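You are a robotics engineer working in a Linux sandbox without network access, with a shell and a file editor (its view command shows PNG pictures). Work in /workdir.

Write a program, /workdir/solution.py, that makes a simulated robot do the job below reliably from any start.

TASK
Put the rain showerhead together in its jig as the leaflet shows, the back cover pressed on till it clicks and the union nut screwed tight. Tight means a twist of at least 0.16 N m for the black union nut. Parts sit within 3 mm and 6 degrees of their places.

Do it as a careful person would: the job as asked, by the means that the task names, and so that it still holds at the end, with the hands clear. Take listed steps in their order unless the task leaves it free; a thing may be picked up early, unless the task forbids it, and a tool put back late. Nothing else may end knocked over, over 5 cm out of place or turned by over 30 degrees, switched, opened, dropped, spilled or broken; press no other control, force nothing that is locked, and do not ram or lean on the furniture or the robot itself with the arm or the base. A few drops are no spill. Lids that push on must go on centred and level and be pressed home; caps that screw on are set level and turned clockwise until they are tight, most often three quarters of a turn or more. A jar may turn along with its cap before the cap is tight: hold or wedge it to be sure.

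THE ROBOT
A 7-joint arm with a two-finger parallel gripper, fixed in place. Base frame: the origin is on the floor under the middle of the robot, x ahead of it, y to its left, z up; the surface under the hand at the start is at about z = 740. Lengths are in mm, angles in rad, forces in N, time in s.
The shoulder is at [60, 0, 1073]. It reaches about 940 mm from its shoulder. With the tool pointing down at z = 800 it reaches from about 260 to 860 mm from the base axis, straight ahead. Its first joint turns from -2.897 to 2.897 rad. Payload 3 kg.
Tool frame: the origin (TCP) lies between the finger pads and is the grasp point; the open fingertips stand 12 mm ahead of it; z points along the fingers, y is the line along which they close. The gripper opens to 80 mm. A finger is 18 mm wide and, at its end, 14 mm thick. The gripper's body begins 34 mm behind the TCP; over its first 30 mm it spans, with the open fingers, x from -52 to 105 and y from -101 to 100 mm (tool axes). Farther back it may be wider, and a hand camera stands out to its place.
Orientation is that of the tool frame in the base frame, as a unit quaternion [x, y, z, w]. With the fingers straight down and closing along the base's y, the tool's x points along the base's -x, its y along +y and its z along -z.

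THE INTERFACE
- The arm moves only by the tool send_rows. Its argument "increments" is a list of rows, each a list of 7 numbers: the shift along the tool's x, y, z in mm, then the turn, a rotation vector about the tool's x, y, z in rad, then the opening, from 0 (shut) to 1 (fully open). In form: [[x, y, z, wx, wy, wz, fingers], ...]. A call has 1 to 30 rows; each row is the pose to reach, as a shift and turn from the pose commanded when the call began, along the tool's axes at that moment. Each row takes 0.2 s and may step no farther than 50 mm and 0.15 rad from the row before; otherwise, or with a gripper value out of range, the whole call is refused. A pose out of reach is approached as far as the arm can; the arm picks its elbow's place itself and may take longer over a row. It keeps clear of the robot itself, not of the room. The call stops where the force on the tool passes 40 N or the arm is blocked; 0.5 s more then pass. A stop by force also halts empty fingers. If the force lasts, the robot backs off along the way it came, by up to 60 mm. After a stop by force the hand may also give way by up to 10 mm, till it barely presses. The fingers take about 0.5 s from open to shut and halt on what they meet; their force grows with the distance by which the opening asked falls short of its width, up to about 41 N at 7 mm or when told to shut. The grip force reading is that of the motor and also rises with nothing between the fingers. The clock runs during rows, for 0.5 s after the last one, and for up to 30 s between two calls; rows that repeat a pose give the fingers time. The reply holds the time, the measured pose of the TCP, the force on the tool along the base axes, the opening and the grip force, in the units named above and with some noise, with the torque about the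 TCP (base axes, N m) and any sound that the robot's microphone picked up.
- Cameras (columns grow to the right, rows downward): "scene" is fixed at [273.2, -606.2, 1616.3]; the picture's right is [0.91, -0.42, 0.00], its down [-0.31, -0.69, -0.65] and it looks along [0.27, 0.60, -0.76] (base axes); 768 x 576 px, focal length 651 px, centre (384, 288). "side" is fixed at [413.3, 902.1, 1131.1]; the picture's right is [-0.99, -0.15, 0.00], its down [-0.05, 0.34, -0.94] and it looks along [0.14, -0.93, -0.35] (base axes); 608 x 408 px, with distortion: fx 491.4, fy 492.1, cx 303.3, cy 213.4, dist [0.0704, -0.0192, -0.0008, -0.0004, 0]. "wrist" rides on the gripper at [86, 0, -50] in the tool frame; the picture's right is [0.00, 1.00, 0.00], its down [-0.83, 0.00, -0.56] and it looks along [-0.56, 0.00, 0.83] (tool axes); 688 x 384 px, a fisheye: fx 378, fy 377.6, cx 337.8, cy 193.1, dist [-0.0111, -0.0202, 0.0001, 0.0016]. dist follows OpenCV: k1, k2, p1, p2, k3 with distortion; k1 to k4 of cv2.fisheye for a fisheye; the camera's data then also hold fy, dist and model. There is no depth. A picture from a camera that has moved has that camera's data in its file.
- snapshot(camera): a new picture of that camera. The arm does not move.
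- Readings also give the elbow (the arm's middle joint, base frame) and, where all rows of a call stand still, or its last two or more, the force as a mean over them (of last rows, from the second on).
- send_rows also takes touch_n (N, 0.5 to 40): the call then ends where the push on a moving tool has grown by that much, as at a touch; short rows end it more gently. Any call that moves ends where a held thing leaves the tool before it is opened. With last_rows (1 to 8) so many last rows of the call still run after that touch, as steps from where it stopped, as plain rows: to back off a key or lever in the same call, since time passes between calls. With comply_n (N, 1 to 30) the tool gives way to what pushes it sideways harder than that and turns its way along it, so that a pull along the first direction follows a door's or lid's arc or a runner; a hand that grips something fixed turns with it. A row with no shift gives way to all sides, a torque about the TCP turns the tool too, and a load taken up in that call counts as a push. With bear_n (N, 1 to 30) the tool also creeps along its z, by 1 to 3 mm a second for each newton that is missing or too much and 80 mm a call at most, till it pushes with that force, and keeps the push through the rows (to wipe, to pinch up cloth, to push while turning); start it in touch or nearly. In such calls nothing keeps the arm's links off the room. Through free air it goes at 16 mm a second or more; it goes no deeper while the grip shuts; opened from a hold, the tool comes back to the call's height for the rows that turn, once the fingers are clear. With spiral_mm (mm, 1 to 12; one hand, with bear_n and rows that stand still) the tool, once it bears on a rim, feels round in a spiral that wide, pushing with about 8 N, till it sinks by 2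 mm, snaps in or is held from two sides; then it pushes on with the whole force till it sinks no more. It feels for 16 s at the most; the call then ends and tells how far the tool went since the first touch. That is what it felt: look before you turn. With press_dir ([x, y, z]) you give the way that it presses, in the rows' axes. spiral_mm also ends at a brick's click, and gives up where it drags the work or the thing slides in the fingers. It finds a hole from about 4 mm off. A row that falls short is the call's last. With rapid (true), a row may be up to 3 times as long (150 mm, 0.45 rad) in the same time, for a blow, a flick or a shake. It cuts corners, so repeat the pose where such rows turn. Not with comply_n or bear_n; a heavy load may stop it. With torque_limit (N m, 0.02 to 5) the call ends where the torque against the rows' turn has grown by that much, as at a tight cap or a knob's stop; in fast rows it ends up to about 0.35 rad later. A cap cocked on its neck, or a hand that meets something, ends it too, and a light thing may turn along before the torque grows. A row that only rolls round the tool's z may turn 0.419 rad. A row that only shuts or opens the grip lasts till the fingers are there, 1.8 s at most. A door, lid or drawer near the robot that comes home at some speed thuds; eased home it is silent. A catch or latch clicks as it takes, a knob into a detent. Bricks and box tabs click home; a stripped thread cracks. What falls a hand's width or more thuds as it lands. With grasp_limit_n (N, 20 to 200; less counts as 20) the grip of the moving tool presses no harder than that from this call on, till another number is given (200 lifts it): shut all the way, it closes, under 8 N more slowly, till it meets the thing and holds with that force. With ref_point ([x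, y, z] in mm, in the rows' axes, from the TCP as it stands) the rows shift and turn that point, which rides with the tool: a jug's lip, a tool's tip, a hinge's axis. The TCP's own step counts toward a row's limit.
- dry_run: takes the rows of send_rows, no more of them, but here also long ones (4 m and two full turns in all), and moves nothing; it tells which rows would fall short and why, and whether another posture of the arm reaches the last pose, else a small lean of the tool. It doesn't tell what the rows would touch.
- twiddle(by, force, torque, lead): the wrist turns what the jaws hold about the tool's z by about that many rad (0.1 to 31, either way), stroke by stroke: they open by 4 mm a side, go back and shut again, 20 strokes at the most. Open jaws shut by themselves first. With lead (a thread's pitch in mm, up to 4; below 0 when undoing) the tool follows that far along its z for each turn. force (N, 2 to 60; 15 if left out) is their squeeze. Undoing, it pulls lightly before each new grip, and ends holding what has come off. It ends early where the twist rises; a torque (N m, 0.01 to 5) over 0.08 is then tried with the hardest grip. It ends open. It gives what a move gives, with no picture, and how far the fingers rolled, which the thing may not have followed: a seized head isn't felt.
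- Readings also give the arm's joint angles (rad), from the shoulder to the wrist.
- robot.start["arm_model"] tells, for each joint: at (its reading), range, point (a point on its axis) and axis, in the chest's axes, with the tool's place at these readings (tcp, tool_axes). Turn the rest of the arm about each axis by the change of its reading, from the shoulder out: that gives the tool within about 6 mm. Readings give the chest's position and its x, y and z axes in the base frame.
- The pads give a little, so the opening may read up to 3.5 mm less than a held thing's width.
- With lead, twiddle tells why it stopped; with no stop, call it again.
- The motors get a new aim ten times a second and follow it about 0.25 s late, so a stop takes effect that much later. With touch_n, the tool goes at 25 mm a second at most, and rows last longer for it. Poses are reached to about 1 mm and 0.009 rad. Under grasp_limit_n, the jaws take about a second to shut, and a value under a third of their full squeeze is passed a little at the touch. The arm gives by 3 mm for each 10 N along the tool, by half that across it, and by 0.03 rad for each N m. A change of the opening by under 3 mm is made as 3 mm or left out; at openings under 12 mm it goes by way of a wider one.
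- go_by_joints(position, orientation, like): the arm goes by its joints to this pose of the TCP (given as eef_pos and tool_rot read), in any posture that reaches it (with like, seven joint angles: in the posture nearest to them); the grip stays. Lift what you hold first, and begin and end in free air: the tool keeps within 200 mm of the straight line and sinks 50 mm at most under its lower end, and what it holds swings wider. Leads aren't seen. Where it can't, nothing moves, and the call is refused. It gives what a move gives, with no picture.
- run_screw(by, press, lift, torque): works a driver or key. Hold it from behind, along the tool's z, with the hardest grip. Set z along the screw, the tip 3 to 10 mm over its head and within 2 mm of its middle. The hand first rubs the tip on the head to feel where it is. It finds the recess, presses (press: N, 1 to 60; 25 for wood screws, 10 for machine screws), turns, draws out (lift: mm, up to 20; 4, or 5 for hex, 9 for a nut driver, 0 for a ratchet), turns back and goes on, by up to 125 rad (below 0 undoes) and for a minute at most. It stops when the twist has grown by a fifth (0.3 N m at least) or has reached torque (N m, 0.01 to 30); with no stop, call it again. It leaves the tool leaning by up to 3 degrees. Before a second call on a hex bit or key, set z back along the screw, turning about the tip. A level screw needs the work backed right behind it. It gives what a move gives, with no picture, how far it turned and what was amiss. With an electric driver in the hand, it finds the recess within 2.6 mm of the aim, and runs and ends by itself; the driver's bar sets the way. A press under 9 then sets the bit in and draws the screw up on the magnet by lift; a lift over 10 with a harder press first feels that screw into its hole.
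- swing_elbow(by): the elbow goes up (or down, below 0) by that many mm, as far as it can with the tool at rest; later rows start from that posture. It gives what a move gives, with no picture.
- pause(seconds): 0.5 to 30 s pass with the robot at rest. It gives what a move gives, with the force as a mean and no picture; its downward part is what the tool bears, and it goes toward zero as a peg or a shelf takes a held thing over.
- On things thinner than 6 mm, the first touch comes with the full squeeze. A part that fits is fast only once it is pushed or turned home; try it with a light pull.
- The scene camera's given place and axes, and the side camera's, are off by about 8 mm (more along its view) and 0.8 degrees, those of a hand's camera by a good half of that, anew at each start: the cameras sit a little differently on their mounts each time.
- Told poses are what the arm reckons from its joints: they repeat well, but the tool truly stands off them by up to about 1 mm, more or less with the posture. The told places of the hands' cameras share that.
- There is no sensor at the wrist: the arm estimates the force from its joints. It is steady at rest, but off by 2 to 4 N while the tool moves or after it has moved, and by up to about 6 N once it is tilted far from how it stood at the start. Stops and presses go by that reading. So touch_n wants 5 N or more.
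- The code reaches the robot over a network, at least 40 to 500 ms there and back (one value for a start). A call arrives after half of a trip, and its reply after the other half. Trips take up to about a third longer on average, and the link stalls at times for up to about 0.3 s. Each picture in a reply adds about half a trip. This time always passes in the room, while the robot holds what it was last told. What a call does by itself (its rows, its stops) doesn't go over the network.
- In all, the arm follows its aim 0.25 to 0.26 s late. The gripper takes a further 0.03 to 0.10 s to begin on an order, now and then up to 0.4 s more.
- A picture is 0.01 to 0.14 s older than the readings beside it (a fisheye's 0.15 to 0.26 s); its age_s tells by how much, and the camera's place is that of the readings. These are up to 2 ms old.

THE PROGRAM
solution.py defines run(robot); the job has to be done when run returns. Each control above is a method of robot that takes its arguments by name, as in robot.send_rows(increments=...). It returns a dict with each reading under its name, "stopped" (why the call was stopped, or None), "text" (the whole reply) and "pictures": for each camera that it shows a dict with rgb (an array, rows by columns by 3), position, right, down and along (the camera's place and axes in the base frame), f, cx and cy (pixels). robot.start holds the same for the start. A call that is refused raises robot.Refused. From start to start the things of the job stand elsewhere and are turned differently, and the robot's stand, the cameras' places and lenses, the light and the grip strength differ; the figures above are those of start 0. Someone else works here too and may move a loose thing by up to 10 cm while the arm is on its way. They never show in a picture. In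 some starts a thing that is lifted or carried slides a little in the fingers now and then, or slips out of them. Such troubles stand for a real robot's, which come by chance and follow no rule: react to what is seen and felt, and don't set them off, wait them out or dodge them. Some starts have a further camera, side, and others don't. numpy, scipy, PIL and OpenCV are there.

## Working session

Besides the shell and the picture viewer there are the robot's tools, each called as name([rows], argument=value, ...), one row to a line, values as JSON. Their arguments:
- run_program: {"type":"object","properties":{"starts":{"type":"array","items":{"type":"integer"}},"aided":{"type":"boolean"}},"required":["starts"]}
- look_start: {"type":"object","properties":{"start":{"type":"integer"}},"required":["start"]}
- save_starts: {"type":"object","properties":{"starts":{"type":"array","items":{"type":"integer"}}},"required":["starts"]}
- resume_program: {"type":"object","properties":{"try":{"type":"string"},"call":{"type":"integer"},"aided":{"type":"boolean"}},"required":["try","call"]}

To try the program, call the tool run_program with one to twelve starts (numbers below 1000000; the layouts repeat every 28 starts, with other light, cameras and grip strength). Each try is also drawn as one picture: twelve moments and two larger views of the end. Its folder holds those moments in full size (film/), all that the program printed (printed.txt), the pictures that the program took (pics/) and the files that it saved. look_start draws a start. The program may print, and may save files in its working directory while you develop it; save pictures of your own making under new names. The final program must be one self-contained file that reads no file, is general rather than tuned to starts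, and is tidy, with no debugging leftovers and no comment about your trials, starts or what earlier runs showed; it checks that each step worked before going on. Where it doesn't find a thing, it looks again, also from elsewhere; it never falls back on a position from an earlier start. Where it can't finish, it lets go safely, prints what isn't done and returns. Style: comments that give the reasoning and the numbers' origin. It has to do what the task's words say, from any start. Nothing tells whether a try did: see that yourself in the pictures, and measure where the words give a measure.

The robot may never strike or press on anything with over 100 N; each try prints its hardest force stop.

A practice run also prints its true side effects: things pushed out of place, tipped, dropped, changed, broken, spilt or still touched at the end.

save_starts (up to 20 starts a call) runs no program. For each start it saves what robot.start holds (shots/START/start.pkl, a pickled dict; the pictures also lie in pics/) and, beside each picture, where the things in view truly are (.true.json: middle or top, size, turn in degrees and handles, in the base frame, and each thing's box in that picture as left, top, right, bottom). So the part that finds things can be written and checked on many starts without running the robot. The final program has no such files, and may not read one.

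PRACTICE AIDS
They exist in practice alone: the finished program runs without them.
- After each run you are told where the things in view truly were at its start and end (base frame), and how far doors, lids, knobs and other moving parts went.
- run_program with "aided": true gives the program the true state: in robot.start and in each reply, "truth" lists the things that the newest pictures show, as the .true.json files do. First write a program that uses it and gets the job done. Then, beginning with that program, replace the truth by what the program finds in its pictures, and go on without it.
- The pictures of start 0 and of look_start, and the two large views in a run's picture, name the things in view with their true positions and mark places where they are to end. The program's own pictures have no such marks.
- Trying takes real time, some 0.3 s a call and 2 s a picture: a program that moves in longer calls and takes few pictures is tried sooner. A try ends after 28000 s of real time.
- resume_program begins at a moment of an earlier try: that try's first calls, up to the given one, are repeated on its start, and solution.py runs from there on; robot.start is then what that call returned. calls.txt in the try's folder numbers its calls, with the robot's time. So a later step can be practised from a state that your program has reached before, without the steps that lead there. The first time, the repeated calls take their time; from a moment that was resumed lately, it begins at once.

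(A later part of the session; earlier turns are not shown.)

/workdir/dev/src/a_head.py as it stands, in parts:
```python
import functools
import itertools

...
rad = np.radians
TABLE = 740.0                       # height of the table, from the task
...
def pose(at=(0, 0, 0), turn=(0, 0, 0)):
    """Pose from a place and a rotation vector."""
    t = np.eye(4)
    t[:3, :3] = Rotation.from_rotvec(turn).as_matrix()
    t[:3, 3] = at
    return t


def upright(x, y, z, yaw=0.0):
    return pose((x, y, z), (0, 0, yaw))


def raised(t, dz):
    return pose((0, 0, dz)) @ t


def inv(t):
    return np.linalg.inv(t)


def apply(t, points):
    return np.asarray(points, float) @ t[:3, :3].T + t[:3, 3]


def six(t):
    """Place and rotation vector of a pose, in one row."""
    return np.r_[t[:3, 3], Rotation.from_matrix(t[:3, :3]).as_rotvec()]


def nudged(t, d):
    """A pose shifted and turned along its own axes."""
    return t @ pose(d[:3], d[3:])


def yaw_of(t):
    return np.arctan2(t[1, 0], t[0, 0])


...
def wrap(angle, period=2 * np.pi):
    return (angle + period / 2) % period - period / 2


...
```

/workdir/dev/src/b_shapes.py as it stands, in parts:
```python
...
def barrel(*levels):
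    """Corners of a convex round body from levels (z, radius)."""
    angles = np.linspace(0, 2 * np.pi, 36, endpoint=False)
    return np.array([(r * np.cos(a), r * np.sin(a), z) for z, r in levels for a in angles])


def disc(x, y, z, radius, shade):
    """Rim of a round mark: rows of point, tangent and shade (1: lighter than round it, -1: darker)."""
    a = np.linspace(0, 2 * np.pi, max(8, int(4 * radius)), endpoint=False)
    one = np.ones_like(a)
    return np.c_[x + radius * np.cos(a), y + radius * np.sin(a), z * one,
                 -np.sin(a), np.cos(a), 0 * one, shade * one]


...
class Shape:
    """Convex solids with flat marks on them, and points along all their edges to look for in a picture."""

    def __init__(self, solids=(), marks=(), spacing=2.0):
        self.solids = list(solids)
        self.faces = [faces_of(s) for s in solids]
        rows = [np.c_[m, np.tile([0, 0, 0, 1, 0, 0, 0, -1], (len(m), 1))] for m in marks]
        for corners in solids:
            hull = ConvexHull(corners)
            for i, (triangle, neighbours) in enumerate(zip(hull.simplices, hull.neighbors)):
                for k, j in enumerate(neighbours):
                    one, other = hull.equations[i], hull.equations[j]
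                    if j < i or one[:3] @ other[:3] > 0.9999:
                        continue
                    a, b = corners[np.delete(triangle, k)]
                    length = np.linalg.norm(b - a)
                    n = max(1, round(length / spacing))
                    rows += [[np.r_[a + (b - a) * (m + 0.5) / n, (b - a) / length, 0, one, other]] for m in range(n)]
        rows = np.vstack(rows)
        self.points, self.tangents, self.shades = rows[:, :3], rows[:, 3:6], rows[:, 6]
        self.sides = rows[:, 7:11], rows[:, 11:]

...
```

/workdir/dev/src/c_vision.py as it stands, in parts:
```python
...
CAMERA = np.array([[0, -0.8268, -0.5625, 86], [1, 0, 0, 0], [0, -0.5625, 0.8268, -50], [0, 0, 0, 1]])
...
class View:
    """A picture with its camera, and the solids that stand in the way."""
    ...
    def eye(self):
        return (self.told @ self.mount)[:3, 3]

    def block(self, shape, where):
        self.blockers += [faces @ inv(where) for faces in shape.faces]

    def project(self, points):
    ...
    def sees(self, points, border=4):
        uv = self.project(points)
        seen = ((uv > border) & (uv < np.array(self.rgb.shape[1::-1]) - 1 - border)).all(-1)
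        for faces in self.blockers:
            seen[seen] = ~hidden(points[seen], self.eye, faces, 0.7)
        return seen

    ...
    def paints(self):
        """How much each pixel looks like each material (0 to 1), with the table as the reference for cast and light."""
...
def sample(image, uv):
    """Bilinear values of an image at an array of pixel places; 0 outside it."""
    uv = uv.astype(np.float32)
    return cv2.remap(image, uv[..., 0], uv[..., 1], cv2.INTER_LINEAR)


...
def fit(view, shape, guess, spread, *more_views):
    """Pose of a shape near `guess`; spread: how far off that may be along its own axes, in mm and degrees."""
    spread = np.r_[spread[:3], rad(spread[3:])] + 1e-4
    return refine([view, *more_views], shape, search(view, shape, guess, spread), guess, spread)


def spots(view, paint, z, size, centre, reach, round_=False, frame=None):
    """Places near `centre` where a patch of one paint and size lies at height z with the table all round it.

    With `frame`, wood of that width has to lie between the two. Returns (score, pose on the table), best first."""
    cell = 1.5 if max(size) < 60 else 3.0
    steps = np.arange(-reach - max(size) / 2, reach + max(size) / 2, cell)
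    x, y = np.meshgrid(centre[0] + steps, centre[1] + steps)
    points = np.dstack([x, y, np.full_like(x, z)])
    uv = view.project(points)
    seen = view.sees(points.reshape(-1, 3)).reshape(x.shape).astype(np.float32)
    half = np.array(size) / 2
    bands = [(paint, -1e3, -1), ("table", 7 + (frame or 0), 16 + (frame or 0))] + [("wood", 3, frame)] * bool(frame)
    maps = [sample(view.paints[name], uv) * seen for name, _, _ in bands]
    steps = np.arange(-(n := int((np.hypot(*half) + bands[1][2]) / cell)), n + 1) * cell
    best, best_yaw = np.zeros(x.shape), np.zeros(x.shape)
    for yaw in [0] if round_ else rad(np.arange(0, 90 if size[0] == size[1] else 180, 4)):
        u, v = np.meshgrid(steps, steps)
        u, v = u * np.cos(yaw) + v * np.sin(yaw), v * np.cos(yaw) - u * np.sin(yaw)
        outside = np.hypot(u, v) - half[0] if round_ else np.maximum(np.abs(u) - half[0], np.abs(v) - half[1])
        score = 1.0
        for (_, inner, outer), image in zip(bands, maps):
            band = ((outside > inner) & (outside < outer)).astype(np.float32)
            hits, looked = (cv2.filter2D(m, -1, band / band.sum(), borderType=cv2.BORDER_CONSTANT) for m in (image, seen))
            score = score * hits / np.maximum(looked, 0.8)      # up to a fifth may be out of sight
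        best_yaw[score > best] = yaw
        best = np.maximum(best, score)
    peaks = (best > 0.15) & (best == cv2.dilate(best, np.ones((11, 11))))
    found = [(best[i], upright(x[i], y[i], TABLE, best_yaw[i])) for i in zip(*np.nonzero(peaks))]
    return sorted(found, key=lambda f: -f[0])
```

View /workdir/dev/a.png

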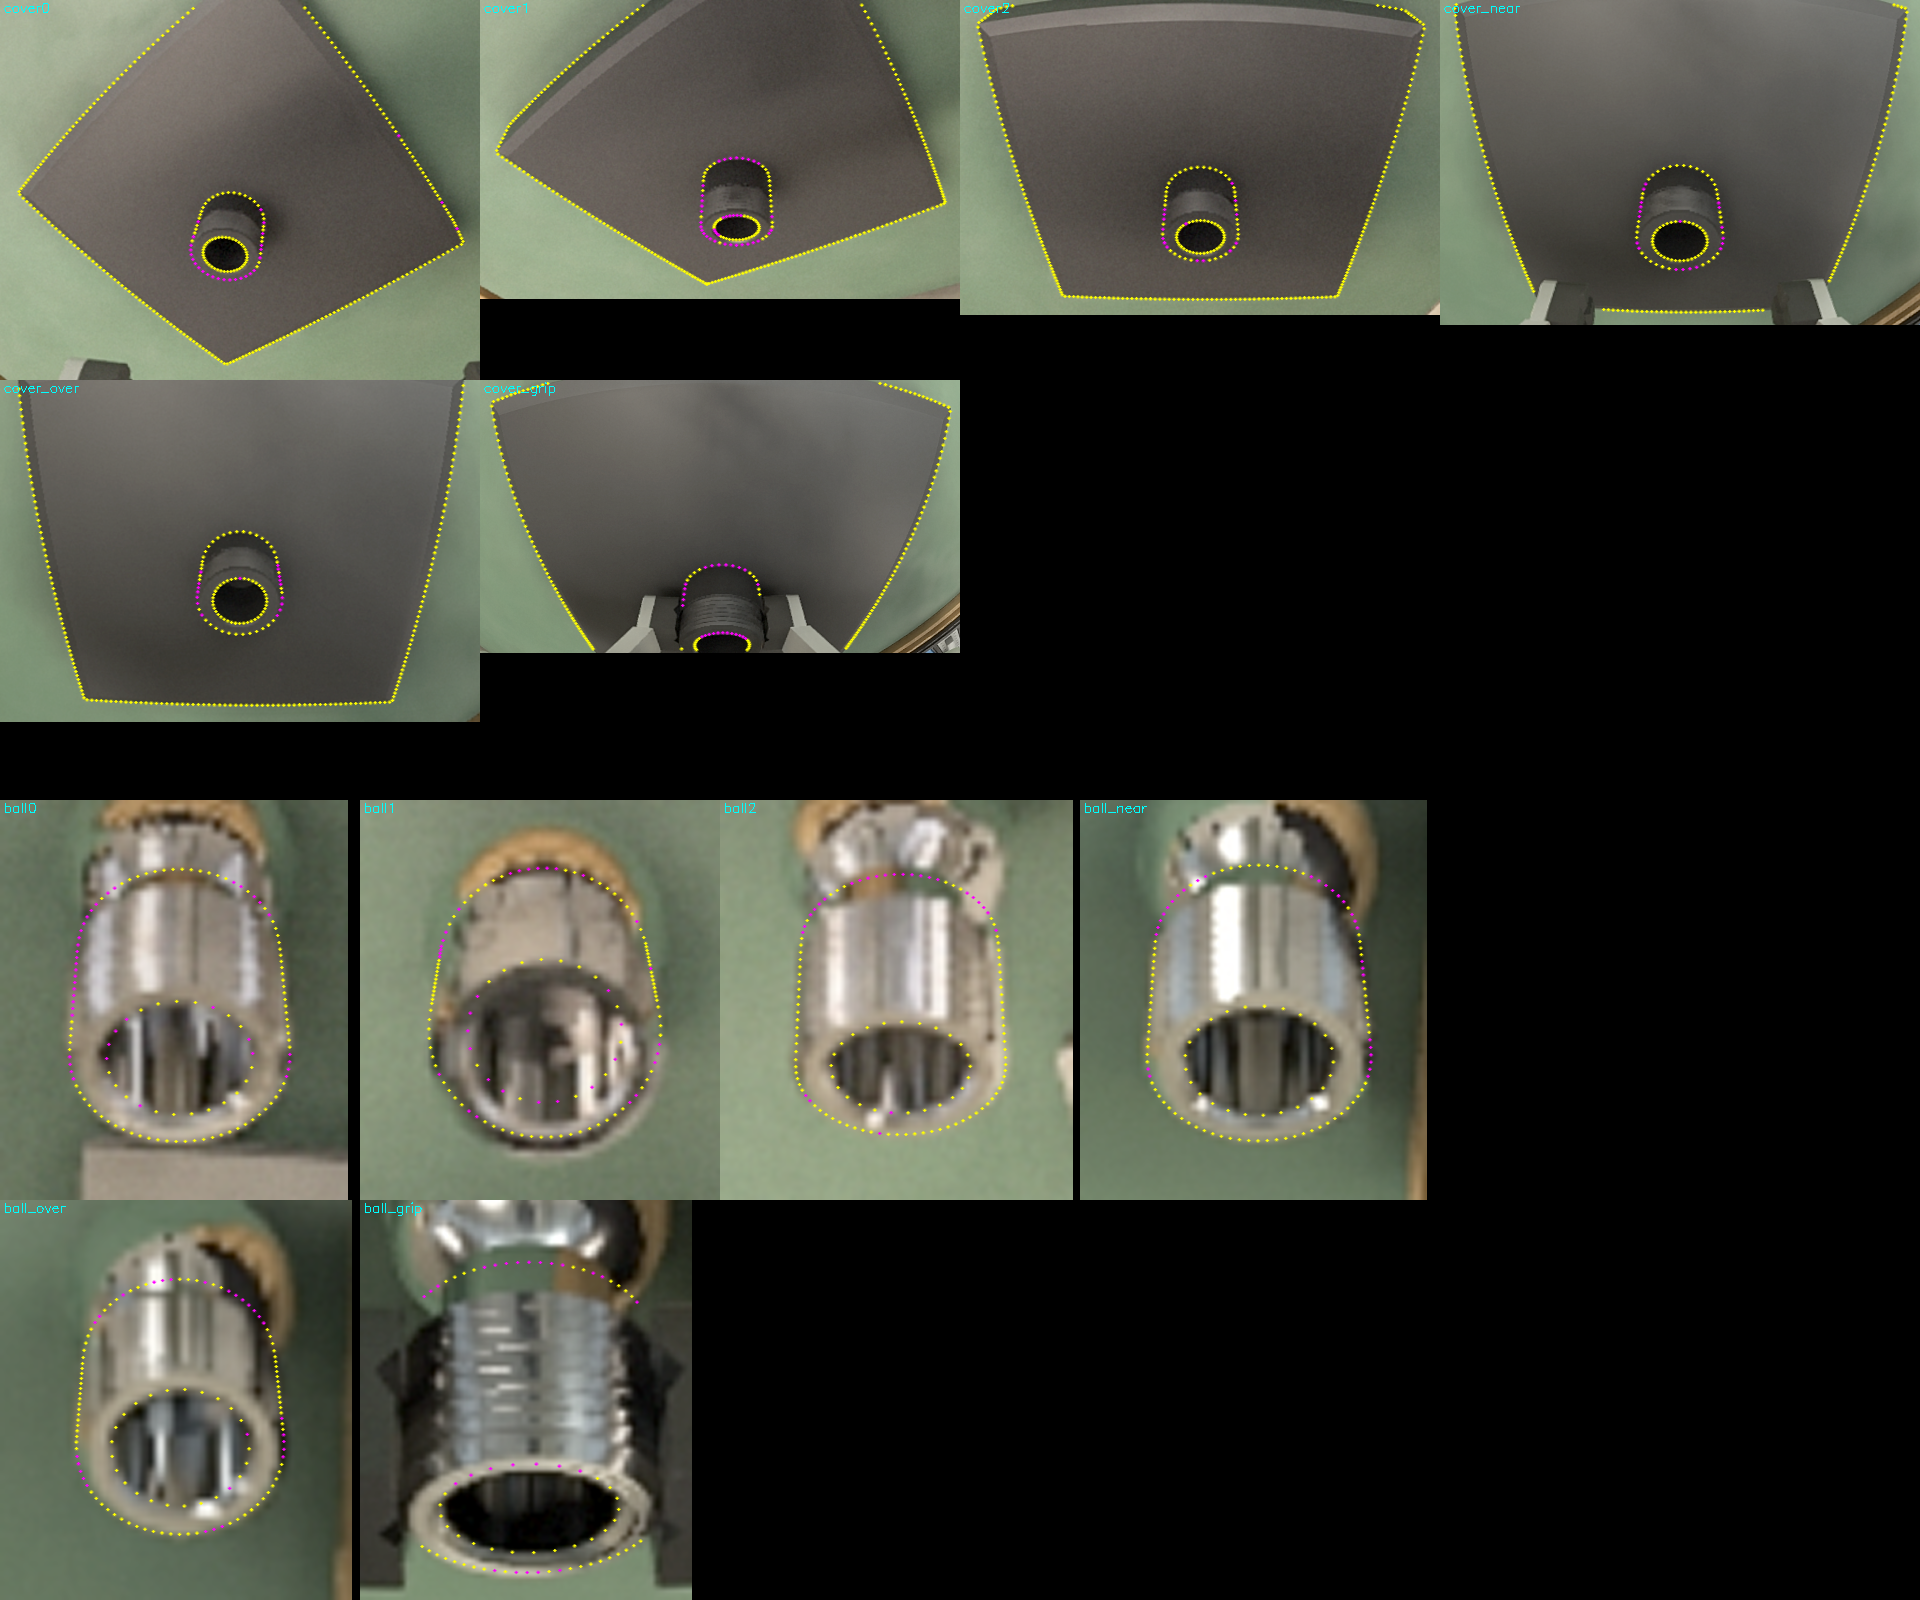

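```bash
cd /workdir; python - <<'E'
s=open('dev/src/b_shapes.py').read()
s=s.replace('''    def __init__(self, solids=(), marks=(), spacing=2.0):
''','''    def __init__(self, solids=(), marks=(), spacing=2.0, lowest=-1.0):
''').replace('''        rows = np.vstack(rows)
''','''        rows = np.vstack(rows)
        rows = rows[rows[:, 2] > lowest]
''')
open('dev/src/b_shapes.py','w').write(s)
s=open('dev/src/c_vision.py').read()
s=s[:s.index('def spots(')]+'''def spots(view, bands, z, centre, reach, yaws, extent):
    """Places within `reach` of `centre` where the picture, flattened onto height z, shows a pattern of paints.

    bands(x, y) gives (paint, mask) pairs over the pattern's own axes, out to `extent` mm.
    Returns (score, pose on the table) pairs, the best first."""
    cell = 1.5 if extent < 60 else 3.0
    steps = np.arange(-reach - extent, reach + extent, cell)
    x, y = np.meshgrid(centre[0] + steps, centre[1] + steps)
    points = np.dstack([x, y, np.full_like(x, z)])
    uv = view.project(points)
    seen = view.sees(points.reshape(-1, 3)).reshape(x.shape).astype(np.float32)
    flat = {paint: sample(view.paints[paint], uv) * seen for paint, _ in bands(x, y)}
    steps = np.arange(-(extent // cell), extent // cell + 1) * cell
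    u, v = np.meshgrid(steps, steps)
    best, best_yaw = np.zeros(x.shape), np.zeros(x.shape)
    for yaw in yaws:
        score = 1.0
        for paint, mask in bands(u * np.cos(yaw) + v * np.sin(yaw), v * np.cos(yaw) - u * np.sin(yaw)):
            hits, looked = (cv2.filter2D(image, -1, np.float32(mask / mask.sum()), borderType=cv2.BORDER_CONSTANT)
                            for image in (flat[paint], seen))
            score = score * hits / np.maximum(looked, 0.8)      # up to a fifth may be out of sight
        best_yaw[score > best] = yaw
        best = np.maximum(best, score)
    peaks = (best > 0.15) & (best == cv2.dilate(best, np.ones((11, 11))))
    peaks &= np.maximum(np.abs(x - centre[0]), np.abs(y - centre[1])) <= reach
    found = [(best[i], upright(x[i], y[i], TABLE, best_yaw[i])) for i in zip(*np.nonzero(peaks))]
    return sorted(found, key=lambda f: -f[0])
'''
open('dev/src/c_vision.py','w').write(s)
E
cat > dev/src/d_parts.py <<'E'


# ---------------------------------------------------------------- the parts
# Sizes are in mm, measured in close-up pictures. A part's frame lies in the middle of its foot,
# with z up and x along it. The plate's x runs along its pockets.

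POCKETS = (-63, -24, 24, 63)
PLATE_FOOT = 10.0                   # the jig's board is this thick


def pocket_dots(y):
    return [disc(14 * i, y + 8 * j, 4, 1.7, 1) for i in range(-5, 6) for j in (-1, 0, 1)]


def strip_dots(pitch, radius):
    return [disc(x, y, 5.8, radius, -1) for x in range(-70, 71, pitch) for y in (-9.5, 9.5)]


PLATE = Shape(marks=[dot for y in POCKETS for dot in pocket_dots(y)])
JIG = [block((-10, 108, 108), (0, 108, 108)), block((0, 100, 100), (7, 100, 100)),
       block((0, 90, 90), (16, 90, 90)), block((0, 7, 4), (29, 7, 4))]      # board, frame, plate, centre post
LEAFLET = Shape([block((0, 0.5, 210), (328, 0.5, 210))], spacing=6)          # its z runs up the sheet
LEAFLET_LEAN = rad(36)


@dataclass
class Kind:
    """What a kind of part looks like and how it is taken."""
    shape: Shape
    paint: str
    patch: tuple        # length, width and height of the patch of that paint which it shows from above
    ways: int           # how many turns about its z look alike; round parts are planned in 24
    width: float        # between the fingers
    tips: float         # height of the fingertips over its foot


STRIP = block((0, 78, 14), (5.8, 78, 14)), block((5.8, 58, 4.6), (14.2, 58, 4.6), (15, 57.2, 3.8))
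GREY = Kind(Shape(STRIP, strip_dots(14, 1.45)), "pale", (156, 28, 6), 2, 9.2, 7.3)
BLUE = Kind(Shape(STRIP, strip_dots(28, 1.95)), "blue", (156, 28, 6), 2, 9.2, 7.3)
SPREADER = Kind(Shape([block((0, 71.2, 12.3), (0.7, 71.9, 13), (9.5, 71.9, 13), (10.2, 71.2, 12.3))],
                      [disc(x, 0, 10.2, 2.3, -1) for x in POCKETS]), "pale", (144, 26, 6), 2, 26, 2.5)
COVER = Kind(Shape([block((0, 89.8, 89.8), (21, 89.8, 89.8), (24, 85.6, 85.6)), barrel((24, 16.2), (52, 16.2))],
                   [disc(0, 0, 51.9, 10.2, -1)], 3), "black", (180, 180, 14), 4, 34, 30)
LIMITER = Kind(Shape([barrel((0, 8.6), (1.1, 9.7), (11.3, 9.7), (12, 9))], [], 1), "green", (20, 20, 6), 24, 19.5, 5)
WASHER = Kind(Shape([barrel((0, 8.6), (1.1, 9.7), (9.3, 9.7), (10.2, 8.8))], [disc(0, 0, 10.2, 5.8, 0)], 1),
              "red", (20, 20, 5), 24, 19.5, 4)
# The ball mirrors what is round it, so only the stem's edges are looked for.
BALL = Kind(Shape([barrel((0, 5), (6, 11), (12, 12.5), (18, 11), (23, 6)), barrel((26, 9.8), (43.7, 9.8))],
                  [disc(0, 0, 43.7, 6.8, -1)], 1, lowest=29), "chrome", (21, 21, 32), 24, 19.6, 28)
NUT = Kind(Shape([barrel((0, 20), (1, 21.1), (25.8, 21.1), (28.2, 18.7))], [disc(0, 0, 28.2, 10.7, -1)], 1.5),
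           "black", (42, 42, 16), 24, 42, 10)


def jig_spots(view, centre, reach):
    """The black plate in its wooden frame."""
    def bands(x, y):
        r = np.maximum(np.abs(x), np.abs(y))
        return ("black", r < 89), ("wood", (r > 93) & (r < 108)), ("table", (r > 115) & (r < 124))
    return spots(view, bands, TABLE + 17, centre, reach, rad(np.arange(0, 90, 4)), 177)


def leaflet_spots(view, centre, facing):
    """The leaflet's lower margin, with the table in front of it; x points away from the robot."""
    def bands(x, y):
        return ("pale", (x > 0) & (x < 12) & (np.abs(y) < 210)), ("table", (x > -12) & (x < 0) & (np.abs(y) < 240))
    return spots(view, bands, TABLE, centre, 300, facing + rad(np.arange(-45, 45, 2)), 243)


def part_spots(view, kind, centre, reach):
    """A patch of the part's paint and size with the table all round it."""
    length, width, height = kind.patch

    def bands(x, y):
        r = np.hypot(x, y) - width / 2 if kind.ways > 4 else np.maximum(np.abs(x) - length / 2, np.abs(y) - width / 2)
        return (kind.paint, r < -1), ("table", (r > 7) & (r < 16))
    yaws = [0] if kind.ways > 4 else rad(np.arange(0, 360 / kind.ways, 4))
    return spots(view, bands, TABLE + height, centre, reach, yaws, np.hypot(length, width) / 2 + 23)


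def plate_in(view, near):
    """The face plate's pose as one view shows it, or None: first the jig's frame, then the dots in the pockets."""
    for _, jig in jig_spots(view, near, 70)[:1]:
        where, support = max((fit(view, PLATE, jig @ upright(0, 0, PLATE_FOOT, turn), (5, 5, 4, 0.5, 0.5, 1.5))
                              for turn in (0, np.pi / 2)), key=lambda f: f[1])
        # The dots repeat, so a fit may sit one dot off: step to a neighbour for as long as that fits better.
        while True:
            shifted = max((fit(view, PLATE, where @ pose(step), (0.5, 0.5, 1, 0.5, 0.5, 0.3))
                           for step in ((14, 0, 0), (-14, 0, 0), (0, 8, 0), (0, -8, 0))), key=lambda f: f[1])
            if shifted[1] < support + 0.02:
                return where if support > 0.8 else None
            where, support = shifted
    return None


def calibrate(views, sightings):
    """The camera's mount and the plate's pose that make all sightings of the plate agree, and the worst miss."""
    corners = block((4, 60, 60))
    first = sightings[0]
    sightings = [s @ upright(0, 0, 0, np.pi * (s[:3, 0] @ first[:3, 0] < 0)) for s in sightings]
    seen = [apply(inv(v.told @ v.mount) @ s, corners) for v, s in zip(views, sightings)]

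    def misses(x):
        plate = apply(nudged(first, x[6:]), corners)
        return np.concatenate([(apply(v.told @ pose(x[:3], x[3:6]), s) - plate).ravel() for v, s in zip(views, seen)])

    result = least_squares(misses, np.zeros(12), x_scale=[1, 1, 1, 0.01, 0.01, 0.01] * 2)
    return pose(result.x[:3], result.x[3:6]), nudged(first, result.x[6:]), np.abs(result.fun).max()
E
sed -i 's/^import itertools$/import itertools\nfrom dataclasses import dataclass/' dev/src/a_head.py
cat > dev/src/e_arm.py <<'E'


# ---------------------------------------------------------------- the arm

SHOULDER = np.array([60.0, 0.0, 1073.0])
DOWNWARD = np.diag([-1.0, 1.0, -1.0, 1.0])


def hand(at=(0, 0, 0), yaw=0.0, lean=0.0, roll=0.0):
    """Tool pose with the fingers down and the camera looking towards `yaw`.

    `lean` swings the fingertips forward, the way the camera looks; `roll` swings them sideways."""
    return upright(*at, yaw) @ pose(turn=(0, -lean, 0)) @ pose(turn=(roll, 0, 0)) @ DOWNWARD


def looking_at(point, distance, yaw, lean=0.0):
    """Tool pose that has a point on the wrist camera's axis."""
    return hand(point, yaw, lean) @ pose(-apply(CAMERA, (0, 0, distance)))


def bearing(point):
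    return np.arctan2(point[1], point[0])


def swing_and_twist(tool):
    """The rotation vector that takes straight down to the tool's z, and its yaw against its bearing from the base."""
    axis = np.cross((0, 0, -1), tool[:3, 2])
    swing = axis * np.arccos(np.clip(-tool[2, 2], -1, 1)) / (np.linalg.norm(axis) + 1e-12)
    yaw = yaw_of(pose(turn=-swing) @ tool @ DOWNWARD)
    return swing, wrap(yaw - bearing(tool[:2, 3]) - np.mean(TWIST)) + np.mean(TWIST)


TWIST = (-1.75, 3.3)                # the last joint's range in these terms, less 0.33 rad at either end


def spare_reach(tool):
    """How far the wrist is inside the arm's reach: it lies 207 mm behind the TCP and 88 mm beside the forearm's end,
    which comes 719 mm from the shoulder."""
    d = apply(tool, (0, 0, -207)) - SHOULDER
    span = np.hypot(d[2], np.hypot(d[0], d[1]) - 88)
    return min(719 - span, span - 230)


def between(start, end, step=40.0):
    """Poses from `start` (left out) to `end`, one row apart, on a line that keeps off the robot's own base."""
    (swing, twist), (end_swing, end_twist) = swing_and_twist(start), swing_and_twist(end)
    inner = min(340, np.hypot(*start[:2, 3]), np.hypot(*end[:2, 3]))

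    def at(f):
        place = start[:3, 3] + f * (end[:3, 3] - start[:3, 3])
        place[:2] *= max(1, inner / np.hypot(*place[:2]))
        yaw = bearing(place) + twist + f * (end_twist - twist)
        return pose(place, swing + f * (end_swing - swing)) @ hand(yaw=yaw)

    count = max(1, int(np.ceil(np.linalg.norm(end[:3, 3] - start[:3, 3]) / step)))
    while True:
        poses = [at(f) for f in np.linspace(0, 1, count + 1)]
        steps = np.array([six(inv(a) @ b) for a, b in zip(poses, poses[1:])])
        if np.linalg.norm(steps[:, :3], axis=1).max() < 45 and np.linalg.norm(steps[:, 3:], axis=1).max() < 0.13:
            return poses[1:]
        count += 1 + count // 8


class Setback(Exception):
    """A step went wrong in a way that looking again and trying anew may mend."""


class Arm:
    def __init__(self, robot):
        self.robot = robot
        self.reading = robot.start
        self.opening = min(80.0, robot.start["grip_width"])      # as last asked
        self.mount = np.eye(4)
        self.bias = np.zeros(3)     # the camera's told place and the tool's differ by up to a millimetre

    @property
    def tool(self):
        return pose(self.reading["eef_pos"] + self.bias, Rotation.from_quat(self.reading["tool_rot"]).as_rotvec())

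    @property
    def width(self):
        return self.reading["grip_width"]

    def send(self, rows, **options):
        """Runs rows of shift and turn; says whether they ran to their end."""
        rows = [[*map(float, row), self.opening / 80] for row in rows]
        self.reading = self.robot.send_rows(increments=rows, **options)
        return not self.reading["stopped"] and "out of reach" not in self.reading["text"]

    def follow(self, poses, **options):
        """Goes through poses and rests for a row; says whether it got to the last.

        Rows count from the measured pose, so that small errors never add up. Twenty to a call
        keep the turn within a call under half a revolution."""
        poses = poses + poses[-1:]
        for first in range(0, len(poses), 20):
            back = inv(self.tool)
            if not self.send([six(back @ p) for p in poses[first:first + 20]], **options):
                return False
        return True

    def move(self, *targets, step=40.0):
        """Goes through free air by way of the given poses."""
        poses = [p for a, b in zip((self.tool, *targets), targets) for p in between(a, b, step)]
        if not self.follow(poses):
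            raise Setback(f"the arm did not get through ({self.reading['stopped'] or 'out of reach'})")

    def settle(self, target, within=0.35):
        """The joints stick and slip by most of a millimetre: corrects until the tool stands right sideways."""
        for _ in range(5):
            miss = target[:3, 3] - self.tool[:3, 3]
            if np.hypot(*miss[:2]) < within and abs(miss[2]) < 1 and np.abs(six(inv(target) @ self.tool)[3:]).max() < 0.005:
                return
            self.move(target)

    def lower(self, distance, touch=7.0):
        """Feels straight down in rows of 2 mm; says whether it touched."""
        return not self.follow(between(self.tool, raised(self.tool, -distance), 2.0), touch_n=touch)

    def grip(self, opening, **options):
        self.opening = float(np.clip(opening, 0, 80))
        self.send([np.zeros(6)] * 2, **options)

    def look(self):
        view = View(self.robot.snapshot(camera="wrist")["pictures"]["wrist"], self.mount, self.width)
        self.bias = view.tool[:3, 3] - self.reading["eef_pos"]
        return view
E
cat > dev/wrap.py <<'E'


# ======== development only: records every call so that a try can be replayed offline
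import pickle as _pk, zlib as _z, time as _t, traceback as _tb
class _Log:
    def __init__(s, robot):
        s.r = robot; s.start = robot.start; s.Refused = robot.Refused; s.f = open('log.pkl', 'wb'); s.n = 0; s.truth = {}
        s.put('start', {}, robot.start)
    def put(s, name, kw, r):
        r2 = dict(r)
        if r.get('pictures'):
            r2['pictures'] = {c: {k: v for k, v in p.items() if k != 'rgb'} for c, p in r['pictures'].items()}
        _pk.dump((name, kw, r2), s.f); s.f.flush()
    def __getattr__(s, name):
        def call(**kw):
            r = getattr(s.r, name)(**kw); s.n += 1; s.put(name, kw, r); return r
        return call
_run = run
def run(robot):
    global LOG
    LOG = _Log(robot)
    try: _run(LOG)
    except Exception: _tb.print_exc()
E
cat > dev/build.sh <<'E'
#!/bin/bash
# build.sh [extra files]: dev build with call log;  build.sh final: plain build
cd /workdir
if [ "$1" = final ]; then cat dev/src/*.py > solution.py; else cat dev/src/*.py "$@" dev/wrap.py > solution.py; fi
python -m pyflakes solution.py 2>/dev/null; python -c "import ast;ast.parse(open('solution.py').read())"; wc -l solution.py
E
chmod +x dev/build.sh
cat > dev/x_survey.py <<'E'

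def run(robot):
    arm = Arm(robot)
    jig = jig_spots(View(robot.start["pictures"]["scene"]), (250, 0), 700)[0][1]
    centre = jig[:3, 3] + (0, 0, 14); az = bearing(centre)
    views, sightings = [], []
    arm.opening = 80
    for turn, lean, dist in ((0, -25, 290), (0, 0, 230), (-80, 0, 230), (80, 0, 230), (165, 0, 230), (165, -30, 230)):
        arm.move(looking_at(centre, dist, az + rad(turn), rad(lean)))
        v = arm.look(); s = plate_in(v, centre)
        if s is None: print('no plate', turn); continue
        views.append(v); sightings.append(s)
        if len(views) == 1: centre = s[:3, 3] + (0, 0, 4)
    arm.mount, plate, miss = calibrate(views, sightings)
    print('CAL', six(arm.mount).round(3), six(plate).round(3), round(miss, 2))
    for r, a, lean in ((640, 0, -5), (640, 32, -5), (420, 45, -15), (420, 0, -15), (420, -45, -15), (640, -32, -5)):
        b = az + rad(a); T = hand((r * np.cos(b), r * np.sin(b), 1070), b, rad(lean))
        arm.move(T); e = six(inv(T) @ arm.tool); arm.look()
        print(e[:3].round(1), np.degrees(e[3:]).round(2), arm.bias.round(1), end=' | ')
E
dev/build.sh dev/x_survey.py
```

```text
619 solution.py
```

run_program(starts=[2,16,21,6,19,23,26,25], aided=true)

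```text
start 2: the program ran to its end; ended at 64 s after 26 calls; force stops 0; side effects: none; picture: runs/012_start2/film.png
truly, at the start (base frame, mm): grey nozzle strip middle [421.0, 250.0, 747.0], turned 90.0 degrees; blue nozzle strip middle [687.0, 124.0, 747.0], turned -94.0 degrees; blue nozzle strip middle [557.0, 105.0, 747.0], turned 64.0 degrees; grey nozzle strip middle [778.0, -9.0, 747.0], turned 93.0 degrees; white water spreader middle [548.0, 327.0, 745.0], turned 134.0 degrees; green flow limiter middle [853.0, -277.0, 746.0], turned -74.0 degrees; red strainer washer middle [454.0, -274.0, 745.0], turned 30.0 degrees; chrome ball joint middle [493.0, -405.0, 762.0], turned 132.0 degrees; shower back cover middle [683.0, -301.0, 766.0], turned -177.0 degrees; black union nut middle [478.0, -153.0, 754.0], turned -159.0 degrees; shower face plate middle [643.0, -94.0, 764.0], turned -90.0 degrees
truly, at the end (base frame, mm): grey nozzle strip middle [421.0, 250.0, 747.0], turned 90.0 degrees; blue nozzle strip middle [687.0, 124.0, 747.0], turned -94.0 degrees; blue nozzle strip middle [557.0, 105.0, 747.0], turned 64.0 degrees; grey nozzle strip middle [778.0, -9.0, 747.0], turned 93.0 degrees; white water spreader middle [548.0, 327.0, 745.0], turned 134.0 degrees; green flow limiter middle [853.0, -277.0, 746.0], turned -74.0 degrees; red strainer washer middle [454.0, -274.0, 745.0], turned 30.0 degrees; chrome ball joint middle [493.0, -405.0, 762.0], turned 132.0 degrees; shower back cover middle [683.0, -301.0, 766.0], turned -177.0 degrees; black union nut middle [478.0, -153.0, 754.0], turned -159.0 degrees
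CAL [-1.568e+00 -2.551e+00  8.660e-01 -7.000e-03 -1.000e-03 -4.000e-03] [ 6.44435e+02 -9.46470e+01  7.50705e+02 -1.00000e-03 -1.00000e-03
  1.56800e+00] 0.3
[0.  0.3 0.2] [-0.13 -0.04 -0.01] [ 1.  -0.5  0.2] | [ 0.1  0.6 -0.2] [ 0.2   0.06 -0.03] [ 1.  -1.2  0.2] | [ 0.6 -0.3 -0.2] [-0.25 -0.01  0.1 ] [ 1.3 -0.9  0.4] | [-0.6 -0.4 -0.4] [-0.15  0.01 -0.06] [ 0.9 -0.5  0.3] | [-0.5  0.8 -0.4] [-0.11 -0.04  0.17] [ 1.2 -0.5  0.2] | [ 0.3  1.4 -0. ] [ 0.36  0.03 -0.33] [ 0.5 -0.5  0.4] |

start 16: the program ran to its end; ended at 53 s after 26 calls; force stops 0; side effects: none; picture: runs/012_start16/film.png
truly, at the start (base frame, mm): grey nozzle strip middle [597.0, 270.0, 747.0], turned 109.0 degrees; blue nozzle strip middle [772.0, -126.0, 747.0], turned -93.0 degrees; blue nozzle strip middle [415.0, 73.0, 747.0], turned 96.0 degrees; grey nozzle strip middle [656.0, 95.0, 747.0], turned 96.0 degrees; white water spreader middle [760.0, 68.0, 745.0], turned -174.0 degrees; green flow limiter middle [417.0, -408.0, 746.0], turned -162.0 degrees; red strainer washer middle [761.0, -265.0, 745.0], turned 165.0 degrees; chrome ball joint middle [574.0, -590.0, 762.0], turned -163.0 degrees; shower back cover middle [785.0, -414.0, 766.0], turned -111.0 degrees; black union nut middle [464.0, -522.0, 754.0], turned -40.0 degrees; shower face plate middle [643.0, -144.0, 764.0], turned -90.0 degrees
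truly, at the end (base frame, mm): grey nozzle strip middle [597.0, 270.0, 747.0], turned 109.0 degrees; blue nozzle strip middle [772.0, -126.0, 747.0], turned -93.0 degrees; blue nozzle strip middle [415.0, 73.0, 747.0], turned 96.0 degrees; grey nozzle strip middle [656.0, 95.0, 747.0], turned 96.0 degrees; white water spreader middle [760.0, 68.0, 745.0], turned -174.0 degrees; green flow limiter middle [417.0, -408.0, 746.0], turned -162.0 degrees; red strainer washer middle [761.0, -265.0, 745.0], turned 165.0 degrees; chrome ball joint middle [574.0, -590.0, 762.0], turned -163.0 degrees; shower back cover middle [785.0, -414.0, 766.0], turned -111.0 degrees; black union nut middle [464.0, -522.0, 754.0], turned -40.0 degrees
CAL [-3.900e-01 -1.030e+00 -4.161e+00  3.000e-03  1.000e-03  4.000e-03] [ 6.43348e+02 -1.43919e+02  7.47928e+02 -1.00000e-03 -1.00000e-03
  1.56900e+00] 0.78
[-0.3  0.  -0. ] [ 0.05 -0.16  0.06] [0.5 1.1 0.3] | [0.6 1.  0.3] [ 0.19 -0.08  0.05] [0.6 0.3 0.2] | [ 1.  -1.3 -0.1] [-0.07  0.07 -0.31] [0.7 0.6 0.2] | [ 1.3 -0.6 -0.2] [0.1  0.01 0.05] [0.7 1.  0.1] | [ 0.9 -0.3  0.6] [-0.32 -0.19  0.19] [ 0.4  0.9 -0. ] | [-0.2  1.1  1.7] [ 0.    0.45 -0.36] [0.5 1.  0.2] |

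start 21: the program ran to its end; ended at 57 s after 26 calls; force stops 0; side effects: none; picture: runs/012_start21/film.png
truly, at the start (base frame, mm): grey nozzle strip middle [414.0, 36.0, 747.0], turned 107.0 degrees; blue nozzle strip middle [779.0, -1.0, 747.0], turned 92.0 degrees; blue nozzle strip middle [593.0, 114.0, 747.0], turned -67.0 degrees; grey nozzle strip middle [690.0, 144.0, 747.0], turned -108.0 degrees; white water spreader middle [523.0, 317.0, 745.0], turned 178.0 degrees; green flow limiter middle [521.0, -385.0, 746.0], turned -168.0 degrees; red strainer washer middle [494.0, -309.0, 745.0], turned -148.0 degrees; chrome ball joint middle [461.0, -123.0, 762.0], turned 27.0 degrees; shower back cover middle [839.0, -408.0, 766.0], turned -86.0 degrees; black union nut middle [562.0, -282.0, 754.0], turned -14.0 degrees; shower face plate middle [643.0, -94.0, 764.0], turned -90.0 degrees
truly, at the end (base frame, mm): grey nozzle strip middle [414.0, 36.0, 747.0], turned 107.0 degrees; blue nozzle strip middle [779.0, -1.0, 747.0], turned 92.0 degrees; blue nozzle strip middle [593.0, 114.0, 747.0], turned -67.0 degrees; grey nozzle strip middle [690.0, 144.0, 747.0], turned -108.0 degrees; white water spreader middle [523.0, 317.0, 745.0], turned 178.0 degrees; green flow limiter middle [521.0, -385.0, 746.0], turned -168.0 degrees; red strainer washer middle [494.0, -309.0, 745.0], turned -148.0 degrees; chrome ball joint middle [461.0, -123.0, 762.0], turned 27.0 degrees; shower back cover middle [839.0, -408.0, 766.0], turned -86.0 degrees; black union nut middle [562.0, -282.0, 754.0], turned -14.0 degrees
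CAL [ 1.460e+00  5.143e+00 -8.231e+00 -7.000e-03 -4.000e-03 -1.000e-03] [642.744 -92.893 749.876   0.     -0.      1.572] 0.46
[0.  0.8 0.5] [ 0.21 -0.07 -0.02] [-0.1  0.9  0. ] | [-0.3 -0.3 -0.7] [-0.24  0.35  0.35] [-0.3  1.1 -0.6] | [-0.4 -1.2  1.4] [ 0.31 -0.21  0.03] [-0.5  0.9  0.2] | [-0.6 -0.3  0.6] [-0.02  0.21 -0.2 ] [-0.   1.1  0.1] | [-0.1 -0.5  0.6] [-0.14  0.06  0.06] [-0.2  1.5  0.3] | [ 0.3  1.1 -0.2] [ 0.12  0.07 -0.18] [-0.1  1.2  0.3] |

start 6: the program ran to its end; ended at 65 s after 26 calls; force stops 0; side effects: none; picture: runs/012_start6/film.png
truly, at the start (base frame, mm): grey nozzle strip middle [475.0, 231.0, 747.0], turned -101.0 degrees; blue nozzle strip middle [669.0, 367.0, 747.0], turned -87.0 degrees; blue nozzle strip middle [602.0, 390.0, 747.0], turned -93.0 degrees; grey nozzle strip middle [784.0, 435.0, 747.0], turned -91.0 degrees; white water spreader middle [475.0, 547.0, 745.0], turned -94.0 degrees; green flow limiter middle [540.0, -30.0, 746.0], turned 66.0 degrees; red strainer washer middle [775.0, -269.0, 745.0], turned 154.0 degrees; chrome ball joint middle [549.0, -269.0, 762.0], turned -92.0 degrees; shower back cover middle [691.0, -129.0, 767.0], turned -87.0 degrees; black union nut middle [539.0, -117.0, 754.0], turned -3.0 degrees
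truly, at the end (base frame, mm): grey nozzle strip middle [475.0, 231.0, 747.0], turned -101.0 degrees; blue nozzle strip middle [669.0, 367.0, 747.0], turned -87.0 degrees; blue nozzle strip middle [602.0, 390.0, 747.0], turned -93.0 degrees; grey nozzle strip middle [784.0, 435.0, 747.0], turned -91.0 degrees; white water spreader middle [475.0, 547.0, 745.0], turned -94.0 degrees; green flow limiter middle [540.0, -30.0, 746.0], turned 66.0 degrees; red strainer washer middle [775.0, -269.0, 745.0], turned 154.0 degrees; chrome ball joint middle [549.0, -269.0, 762.0], turned -92.0 degrees; shower back cover middle [691.0, -129.0, 767.0], turned -87.0 degrees; black union nut middle [539.0, -117.0, 754.0], turned -3.0 degrees
CAL [-1.251e+00 -2.616e+00 -2.464e+00  5.000e-03 -2.000e-03  1.000e-03] [ 6.43861e+02  1.05308e+02  7.49976e+02 -1.00000e-03  0.00000e+00
  1.57200e+00] 0.3
[-0.5 -0.1 -0.8] [0.01 0.3  0.19] [ 0.6 -0.7  0.4] | [ 1.1  0.8 -0.8] [-0.01 -0.06 -0.18] [ 0.9 -1.3 -0. ] | [-0.1 -0.4  1. ] [-0.2  -0.35 -0.22] [ 0.7 -1.   0.4] | [ 0.5 -1.  -1.3] [0.21 0.17 0.47] [ 0.3 -0.6  0.2] | [-0.4 -0.   0.3] [-0.21 -0.07 -0.19] [ 0.7 -0.6 -0.1] | [-0.2  1.2  0.1] [ 0.11  0.22 -0.03] [ 0.4 -1.   0.3] |

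start 19: the program ran to its end; ended at 61 s after 26 calls; force stops 0; side effects: none; picture: runs/012_start19/film.png
truly, at the start (base frame, mm): grey nozzle strip middle [293.0, 403.0, 747.0], turned 158.0 degrees; blue nozzle strip middle [198.0, 571.0, 747.0], turned -30.0 degrees; blue nozzle strip middle [277.0, 626.0, 747.0], turned -35.0 degrees; grey nozzle strip middle [409.0, 756.0, 747.0], turned -41.0 degrees; white water spreader middle [283.0, 712.0, 745.0], turned -133.0 degrees; green flow limiter middle [740.0, 211.0, 746.0], turned 178.0 degrees; red strainer washer middle [683.0, 227.0, 745.0], turned 42.0 degrees; chrome ball joint middle [646.0, 532.0, 762.0], turned -130.0 degrees; shower back cover middle [719.0, 381.0, 767.0], turned -45.0 degrees; black union nut middle [664.0, 127.0, 754.0], turned 119.0 degrees; shower face plate middle [486.0, 494.0, 764.0], turned -45.0 degrees
truly, at the end (base frame, mm): grey nozzle strip middle [293.0, 403.0, 747.0], turned 158.0 degrees; blue nozzle strip middle [198.0, 571.0, 747.0], turned -30.0 degrees; blue nozzle strip middle [277.0, 626.0, 747.0], turned -35.0 degrees; grey nozzle strip middle [409.0, 756.0, 747.0], turned -41.0 degrees; white water spreader middle [283.0, 712.0, 745.0], turned -133.0 degrees; green flow limiter middle [740.0, 211.0, 746.0], turned 178.0 degrees; red strainer washer middle [683.0, 227.0, 745.0], turned 42.0 degrees; chrome ball joint middle [646.0, 532.0, 762.0], turned -130.0 degrees; shower back cover middle [719.0, 381.0, 767.0], turned -45.0 degrees; black union nut middle [664.0, 127.0, 754.0], turned 119.0 degrees
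CAL [ 4.661e+00 -1.932e+00  5.131e+00  2.000e-03  7.000e-03 -7.000e-03] [ 4.85665e+02  4.93292e+02  7.49233e+02 -1.00000e-03  2.00000e-03
  2.36700e+00] 0.61
[-0.5 -0.4 -0.9] [0.14 0.03 0.16] [-0.1 -0.9 -0.1] | [ 2.5  1.1 -0.1] [-0.15 -0.   -0.37] [ 0.2 -1.   0.2] | [-0.2 -0.4  0.4] [ 0.04 -0.14  0.2 ] [-0.1 -0.9  0.5] | [-1.1  0.3 -1. ] [ 0.03 -0.06 -0.09] [-0.2 -1.2  0. ] | [ 0.  -0.5 -0.8] [-0.    0.17 -0.11] [-0.4 -0.3 -0. ] | [-0.4  0.8  0.5] [ 0.35  0.   -0.09] [-0.3 -0.5  0. ] |

start 23: the program ran to its end; ended at 60 s after 26 calls; force stops 0; side effects: none; picture: runs/012_start23/film.png
truly, at the start (base frame, mm): grey nozzle strip middle [261.0, 458.0, 747.0], turned -42.0 degrees; blue nozzle strip middle [405.0, 648.0, 747.0], turned -64.0 degrees; blue nozzle strip middle [298.0, 575.0, 747.0], turned -43.0 degrees; grey nozzle strip middle [281.0, 838.0, 747.0], turned 12.0 degrees; white water spreader middle [162.0, 646.0, 745.0], turned -31.0 degrees; green flow limiter middle [788.0, 138.0, 746.0], turned 61.0 degrees; red strainer washer middle [391.0, 380.0, 745.0], turned 47.0 degrees; chrome ball joint middle [658.0, 239.0, 762.0], turned -103.0 degrees; shower back cover middle [845.0, 321.0, 766.0], turned 95.0 degrees; black union nut middle [659.0, 50.0, 754.0], turned -95.0 degrees; shower face plate middle [521.0, 459.0, 764.0], turned -45.0 degrees
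truly, at the end (base frame, mm): grey nozzle strip middle [261.0, 458.0, 747.0], turned -42.0 degrees; blue nozzle strip middle [405.0, 648.0, 747.0], turned -64.0 degrees; blue nozzle strip middle [298.0, 575.0, 747.0], turned -43.0 degrees; grey nozzle strip middle [281.0, 838.0, 747.0], turned 12.0 degrees; white water spreader middle [162.0, 646.0, 745.0], turned -31.0 degrees; green flow limiter middle [788.0, 138.0, 746.0], turned 61.0 degrees; red strainer washer middle [391.0, 380.0, 745.0], turned 47.0 degrees; chrome ball joint middle [658.0, 239.0, 762.0], turned -103.0 degrees; shower back cover middle [845.0, 321.0, 766.0], turned 95.0 degrees; black union nut middle [659.0, 50.0, 754.0], turned -95.0 degrees
CAL [-2.600e-01 -9.730e-01  9.149e+00 -2.000e-03 -8.000e-03  4.000e-03] [ 5.21478e+02  4.57566e+02  7.49662e+02  2.00000e-03 -0.00000e+00
  2.35200e+00] 0.5
[-0.1 -0.2  0. ] [ 0.28 -0.03 -0.04] [ 0.2 -1.1  0.2] | [ 0.5  0.3 -1. ] [ 0.08 -0.   -0.22] [ 0.5 -1.   0.2] | [0.4 0.8 0.1] [-0.29 -0.18  0.05] [ 0.5 -0.7  0. ] | [-0.2  0.1 -0.7] [-0.14  0.23  0.2 ] [ 0.4 -1.  -0.2] | [-1.  -0.2 -1.1] [ 0.07 -0.05 -0.41] [ 0.3 -0.4 -0. ] | [-0.6  0.7 -0.6] [-0.   -0.06  0.38] [ 0.  -1.2  0.1] |

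start 26: the program ran to its end; ended at 54 s after 26 calls; force stops 0; side effects: none; picture: runs/012_start26/film.png
truly, at the start (base frame, mm): grey nozzle strip middle [617.0, 348.0, 747.0], turned -95.0 degrees; blue nozzle strip middle [809.0, 427.0, 747.0], turned -82.0 degrees; blue nozzle strip middle [677.0, 470.0, 747.0], turned 172.0 degrees; grey nozzle strip middle [759.0, 241.0, 747.0], turned 104.0 degrees; white water spreader middle [441.0, 247.0, 745.0], turned -143.0 degrees; green flow limiter middle [470.0, 73.0, 746.0], turned -158.0 degrees; red strainer washer middle [577.0, -397.0, 745.0], turned 81.0 degrees; chrome ball joint middle [564.0, -152.0, 762.0], turned -144.0 degrees; shower back cover middle [765.0, -305.0, 766.0], turned 118.0 degrees; black union nut middle [461.0, -67.0, 754.0], turned -79.0 degrees; shower face plate middle [643.0, 56.0, 764.0], turned -90.0 degrees
truly, at the end (base frame, mm): grey nozzle strip middle [617.0, 348.0, 747.0], turned -95.0 degrees; blue nozzle strip middle [809.0, 427.0, 747.0], turned -82.0 degrees; blue nozzle strip middle [677.0, 470.0, 747.0], turned 172.0 degrees; grey nozzle strip middle [759.0, 241.0, 747.0], turned 104.0 degrees; white water spreader middle [441.0, 247.0, 745.0], turned -143.0 degrees; green flow limiter middle [470.0, 73.0, 746.0], turned -158.0 degrees; red strainer washer middle [577.0, -397.0, 745.0], turned 81.0 degrees; chrome ball joint middle [564.0, -152.0, 762.0], turned -144.0 degrees; shower back cover middle [765.0, -305.0, 766.0], turned 118.0 degrees; black union nut middle [461.0, -67.0, 754.0], turned -79.0 degrees
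CAL [-0.889 -0.161 -0.291 -0.009 -0.006  0.001] [ 6.43857e+02  5.55540e+01  7.49767e+02 -1.00000e-03 -1.00000e-03
  1.57200e+00] 1.02
[-0.4  0.1 -0.1] [0.04 0.05 0.06] [ 0.6 -0.7  0.2] | [1.2 0.9 1.2] [ 0.15  0.11 -0.2 ] [ 0.8 -0.7  0.3] | [ 0.5 -0.4 -0.2] [-0.25 -0.07 -0.1 ] [ 0.6 -0.3  0.4] | [ 0.5 -0.8 -1. ] [-0.01  0.06  0.26] [ 0.4 -0.4  0.5] | [-0.2  0.5 -0.3] [-0.04 -0.02 -0.22] [ 0.6 -0.1  0.2] | [-0.1  0.7  0. ] [ 0.12 -0.19  0.1 ] [ 0.6 -0.5  0.4] |

start 25: the program ran to its end; ended at 58 s after 26 calls; force stops 0; side effects: none; picture: runs/012_start25/film.png
truly, at the start (base frame, mm): grey nozzle strip middle [460.0, -310.0, 747.0], turned -137.0 degrees; blue nozzle strip middle [526.0, -404.0, 747.0], turned -77.0 degrees; blue nozzle strip middle [304.0, -282.0, 747.0], turned 107.0 degrees; grey nozzle strip middle [626.0, -507.0, 747.0], turned -130.0 degrees; white water spreader middle [725.0, -323.0, 745.0], turned -67.0 degrees; green flow limiter middle [81.0, -734.0, 746.0], turned 167.0 degrees; red strainer washer middle [218.0, -483.0, 745.0], turned -163.0 degrees; chrome ball joint middle [309.0, -402.0, 762.0], turned -23.0 degrees; shower back cover middle [259.0, -782.0, 766.0], turned -176.0 degrees; black union nut middle [156.0, -589.0, 754.0], turned 1.0 degrees; shower face plate middle [388.0, -521.0, 764.0], turned -135.0 degrees
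truly, at the end (base frame, mm): grey nozzle strip middle [460.0, -310.0, 747.0], turned -137.0 degrees; blue nozzle strip middle [526.0, -404.0, 747.0], turned -77.0 degrees; blue nozzle strip middle [304.0, -282.0, 747.0], turned 107.0 degrees; grey nozzle strip middle [626.0, -507.0, 747.0], turned -130.0 degrees; white water spreader middle [725.0, -323.0, 745.0], turned -67.0 degrees; green flow limiter middle [81.0, -734.0, 746.0], turned 167.0 degrees; red strainer washer middle [218.0, -483.0, 745.0], turned -163.0 degrees; chrome ball joint middle [309.0, -402.0, 762.0], turned -23.0 degrees; shower back cover middle [259.0, -782.0, 766.0], turned -176.0 degrees; black union nut middle [156.0, -589.0, 754.0], turned 1.0 degrees
CAL [-2.843e+00  1.941e+00 -6.684e+00  1.000e-03 -3.000e-03 -1.400e-02] [ 3.88638e+02 -5.20841e+02  7.50085e+02 -1.00000e-03  0.00000e+00
  7.81000e-01] 0.52
[-0.6  0.1 -0.6] [-0.05  0.08 -0.15] [-0.1  1.1  0.3] | [ 0.9 -0.9  1.3] [0.16 0.35 0.12] [0.  1.2 0. ] | [ 0.2 -0.8  1. ] [-0.04 -0.23 -0.17] [-0.   0.9 -0.2] | [ 0.2  1.7 -0.4] [ 0.05 -0.1  -0.23] [0.3 1.1 0.3] | [ 0.7 -0.9 -0.9] [-0.03  0.1  -0.08] [0.4 1.  0. ] | [-0.4 -1.1  0.3] [0.03 0.03 0.18] [0.3 1.2 0.1] |
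```

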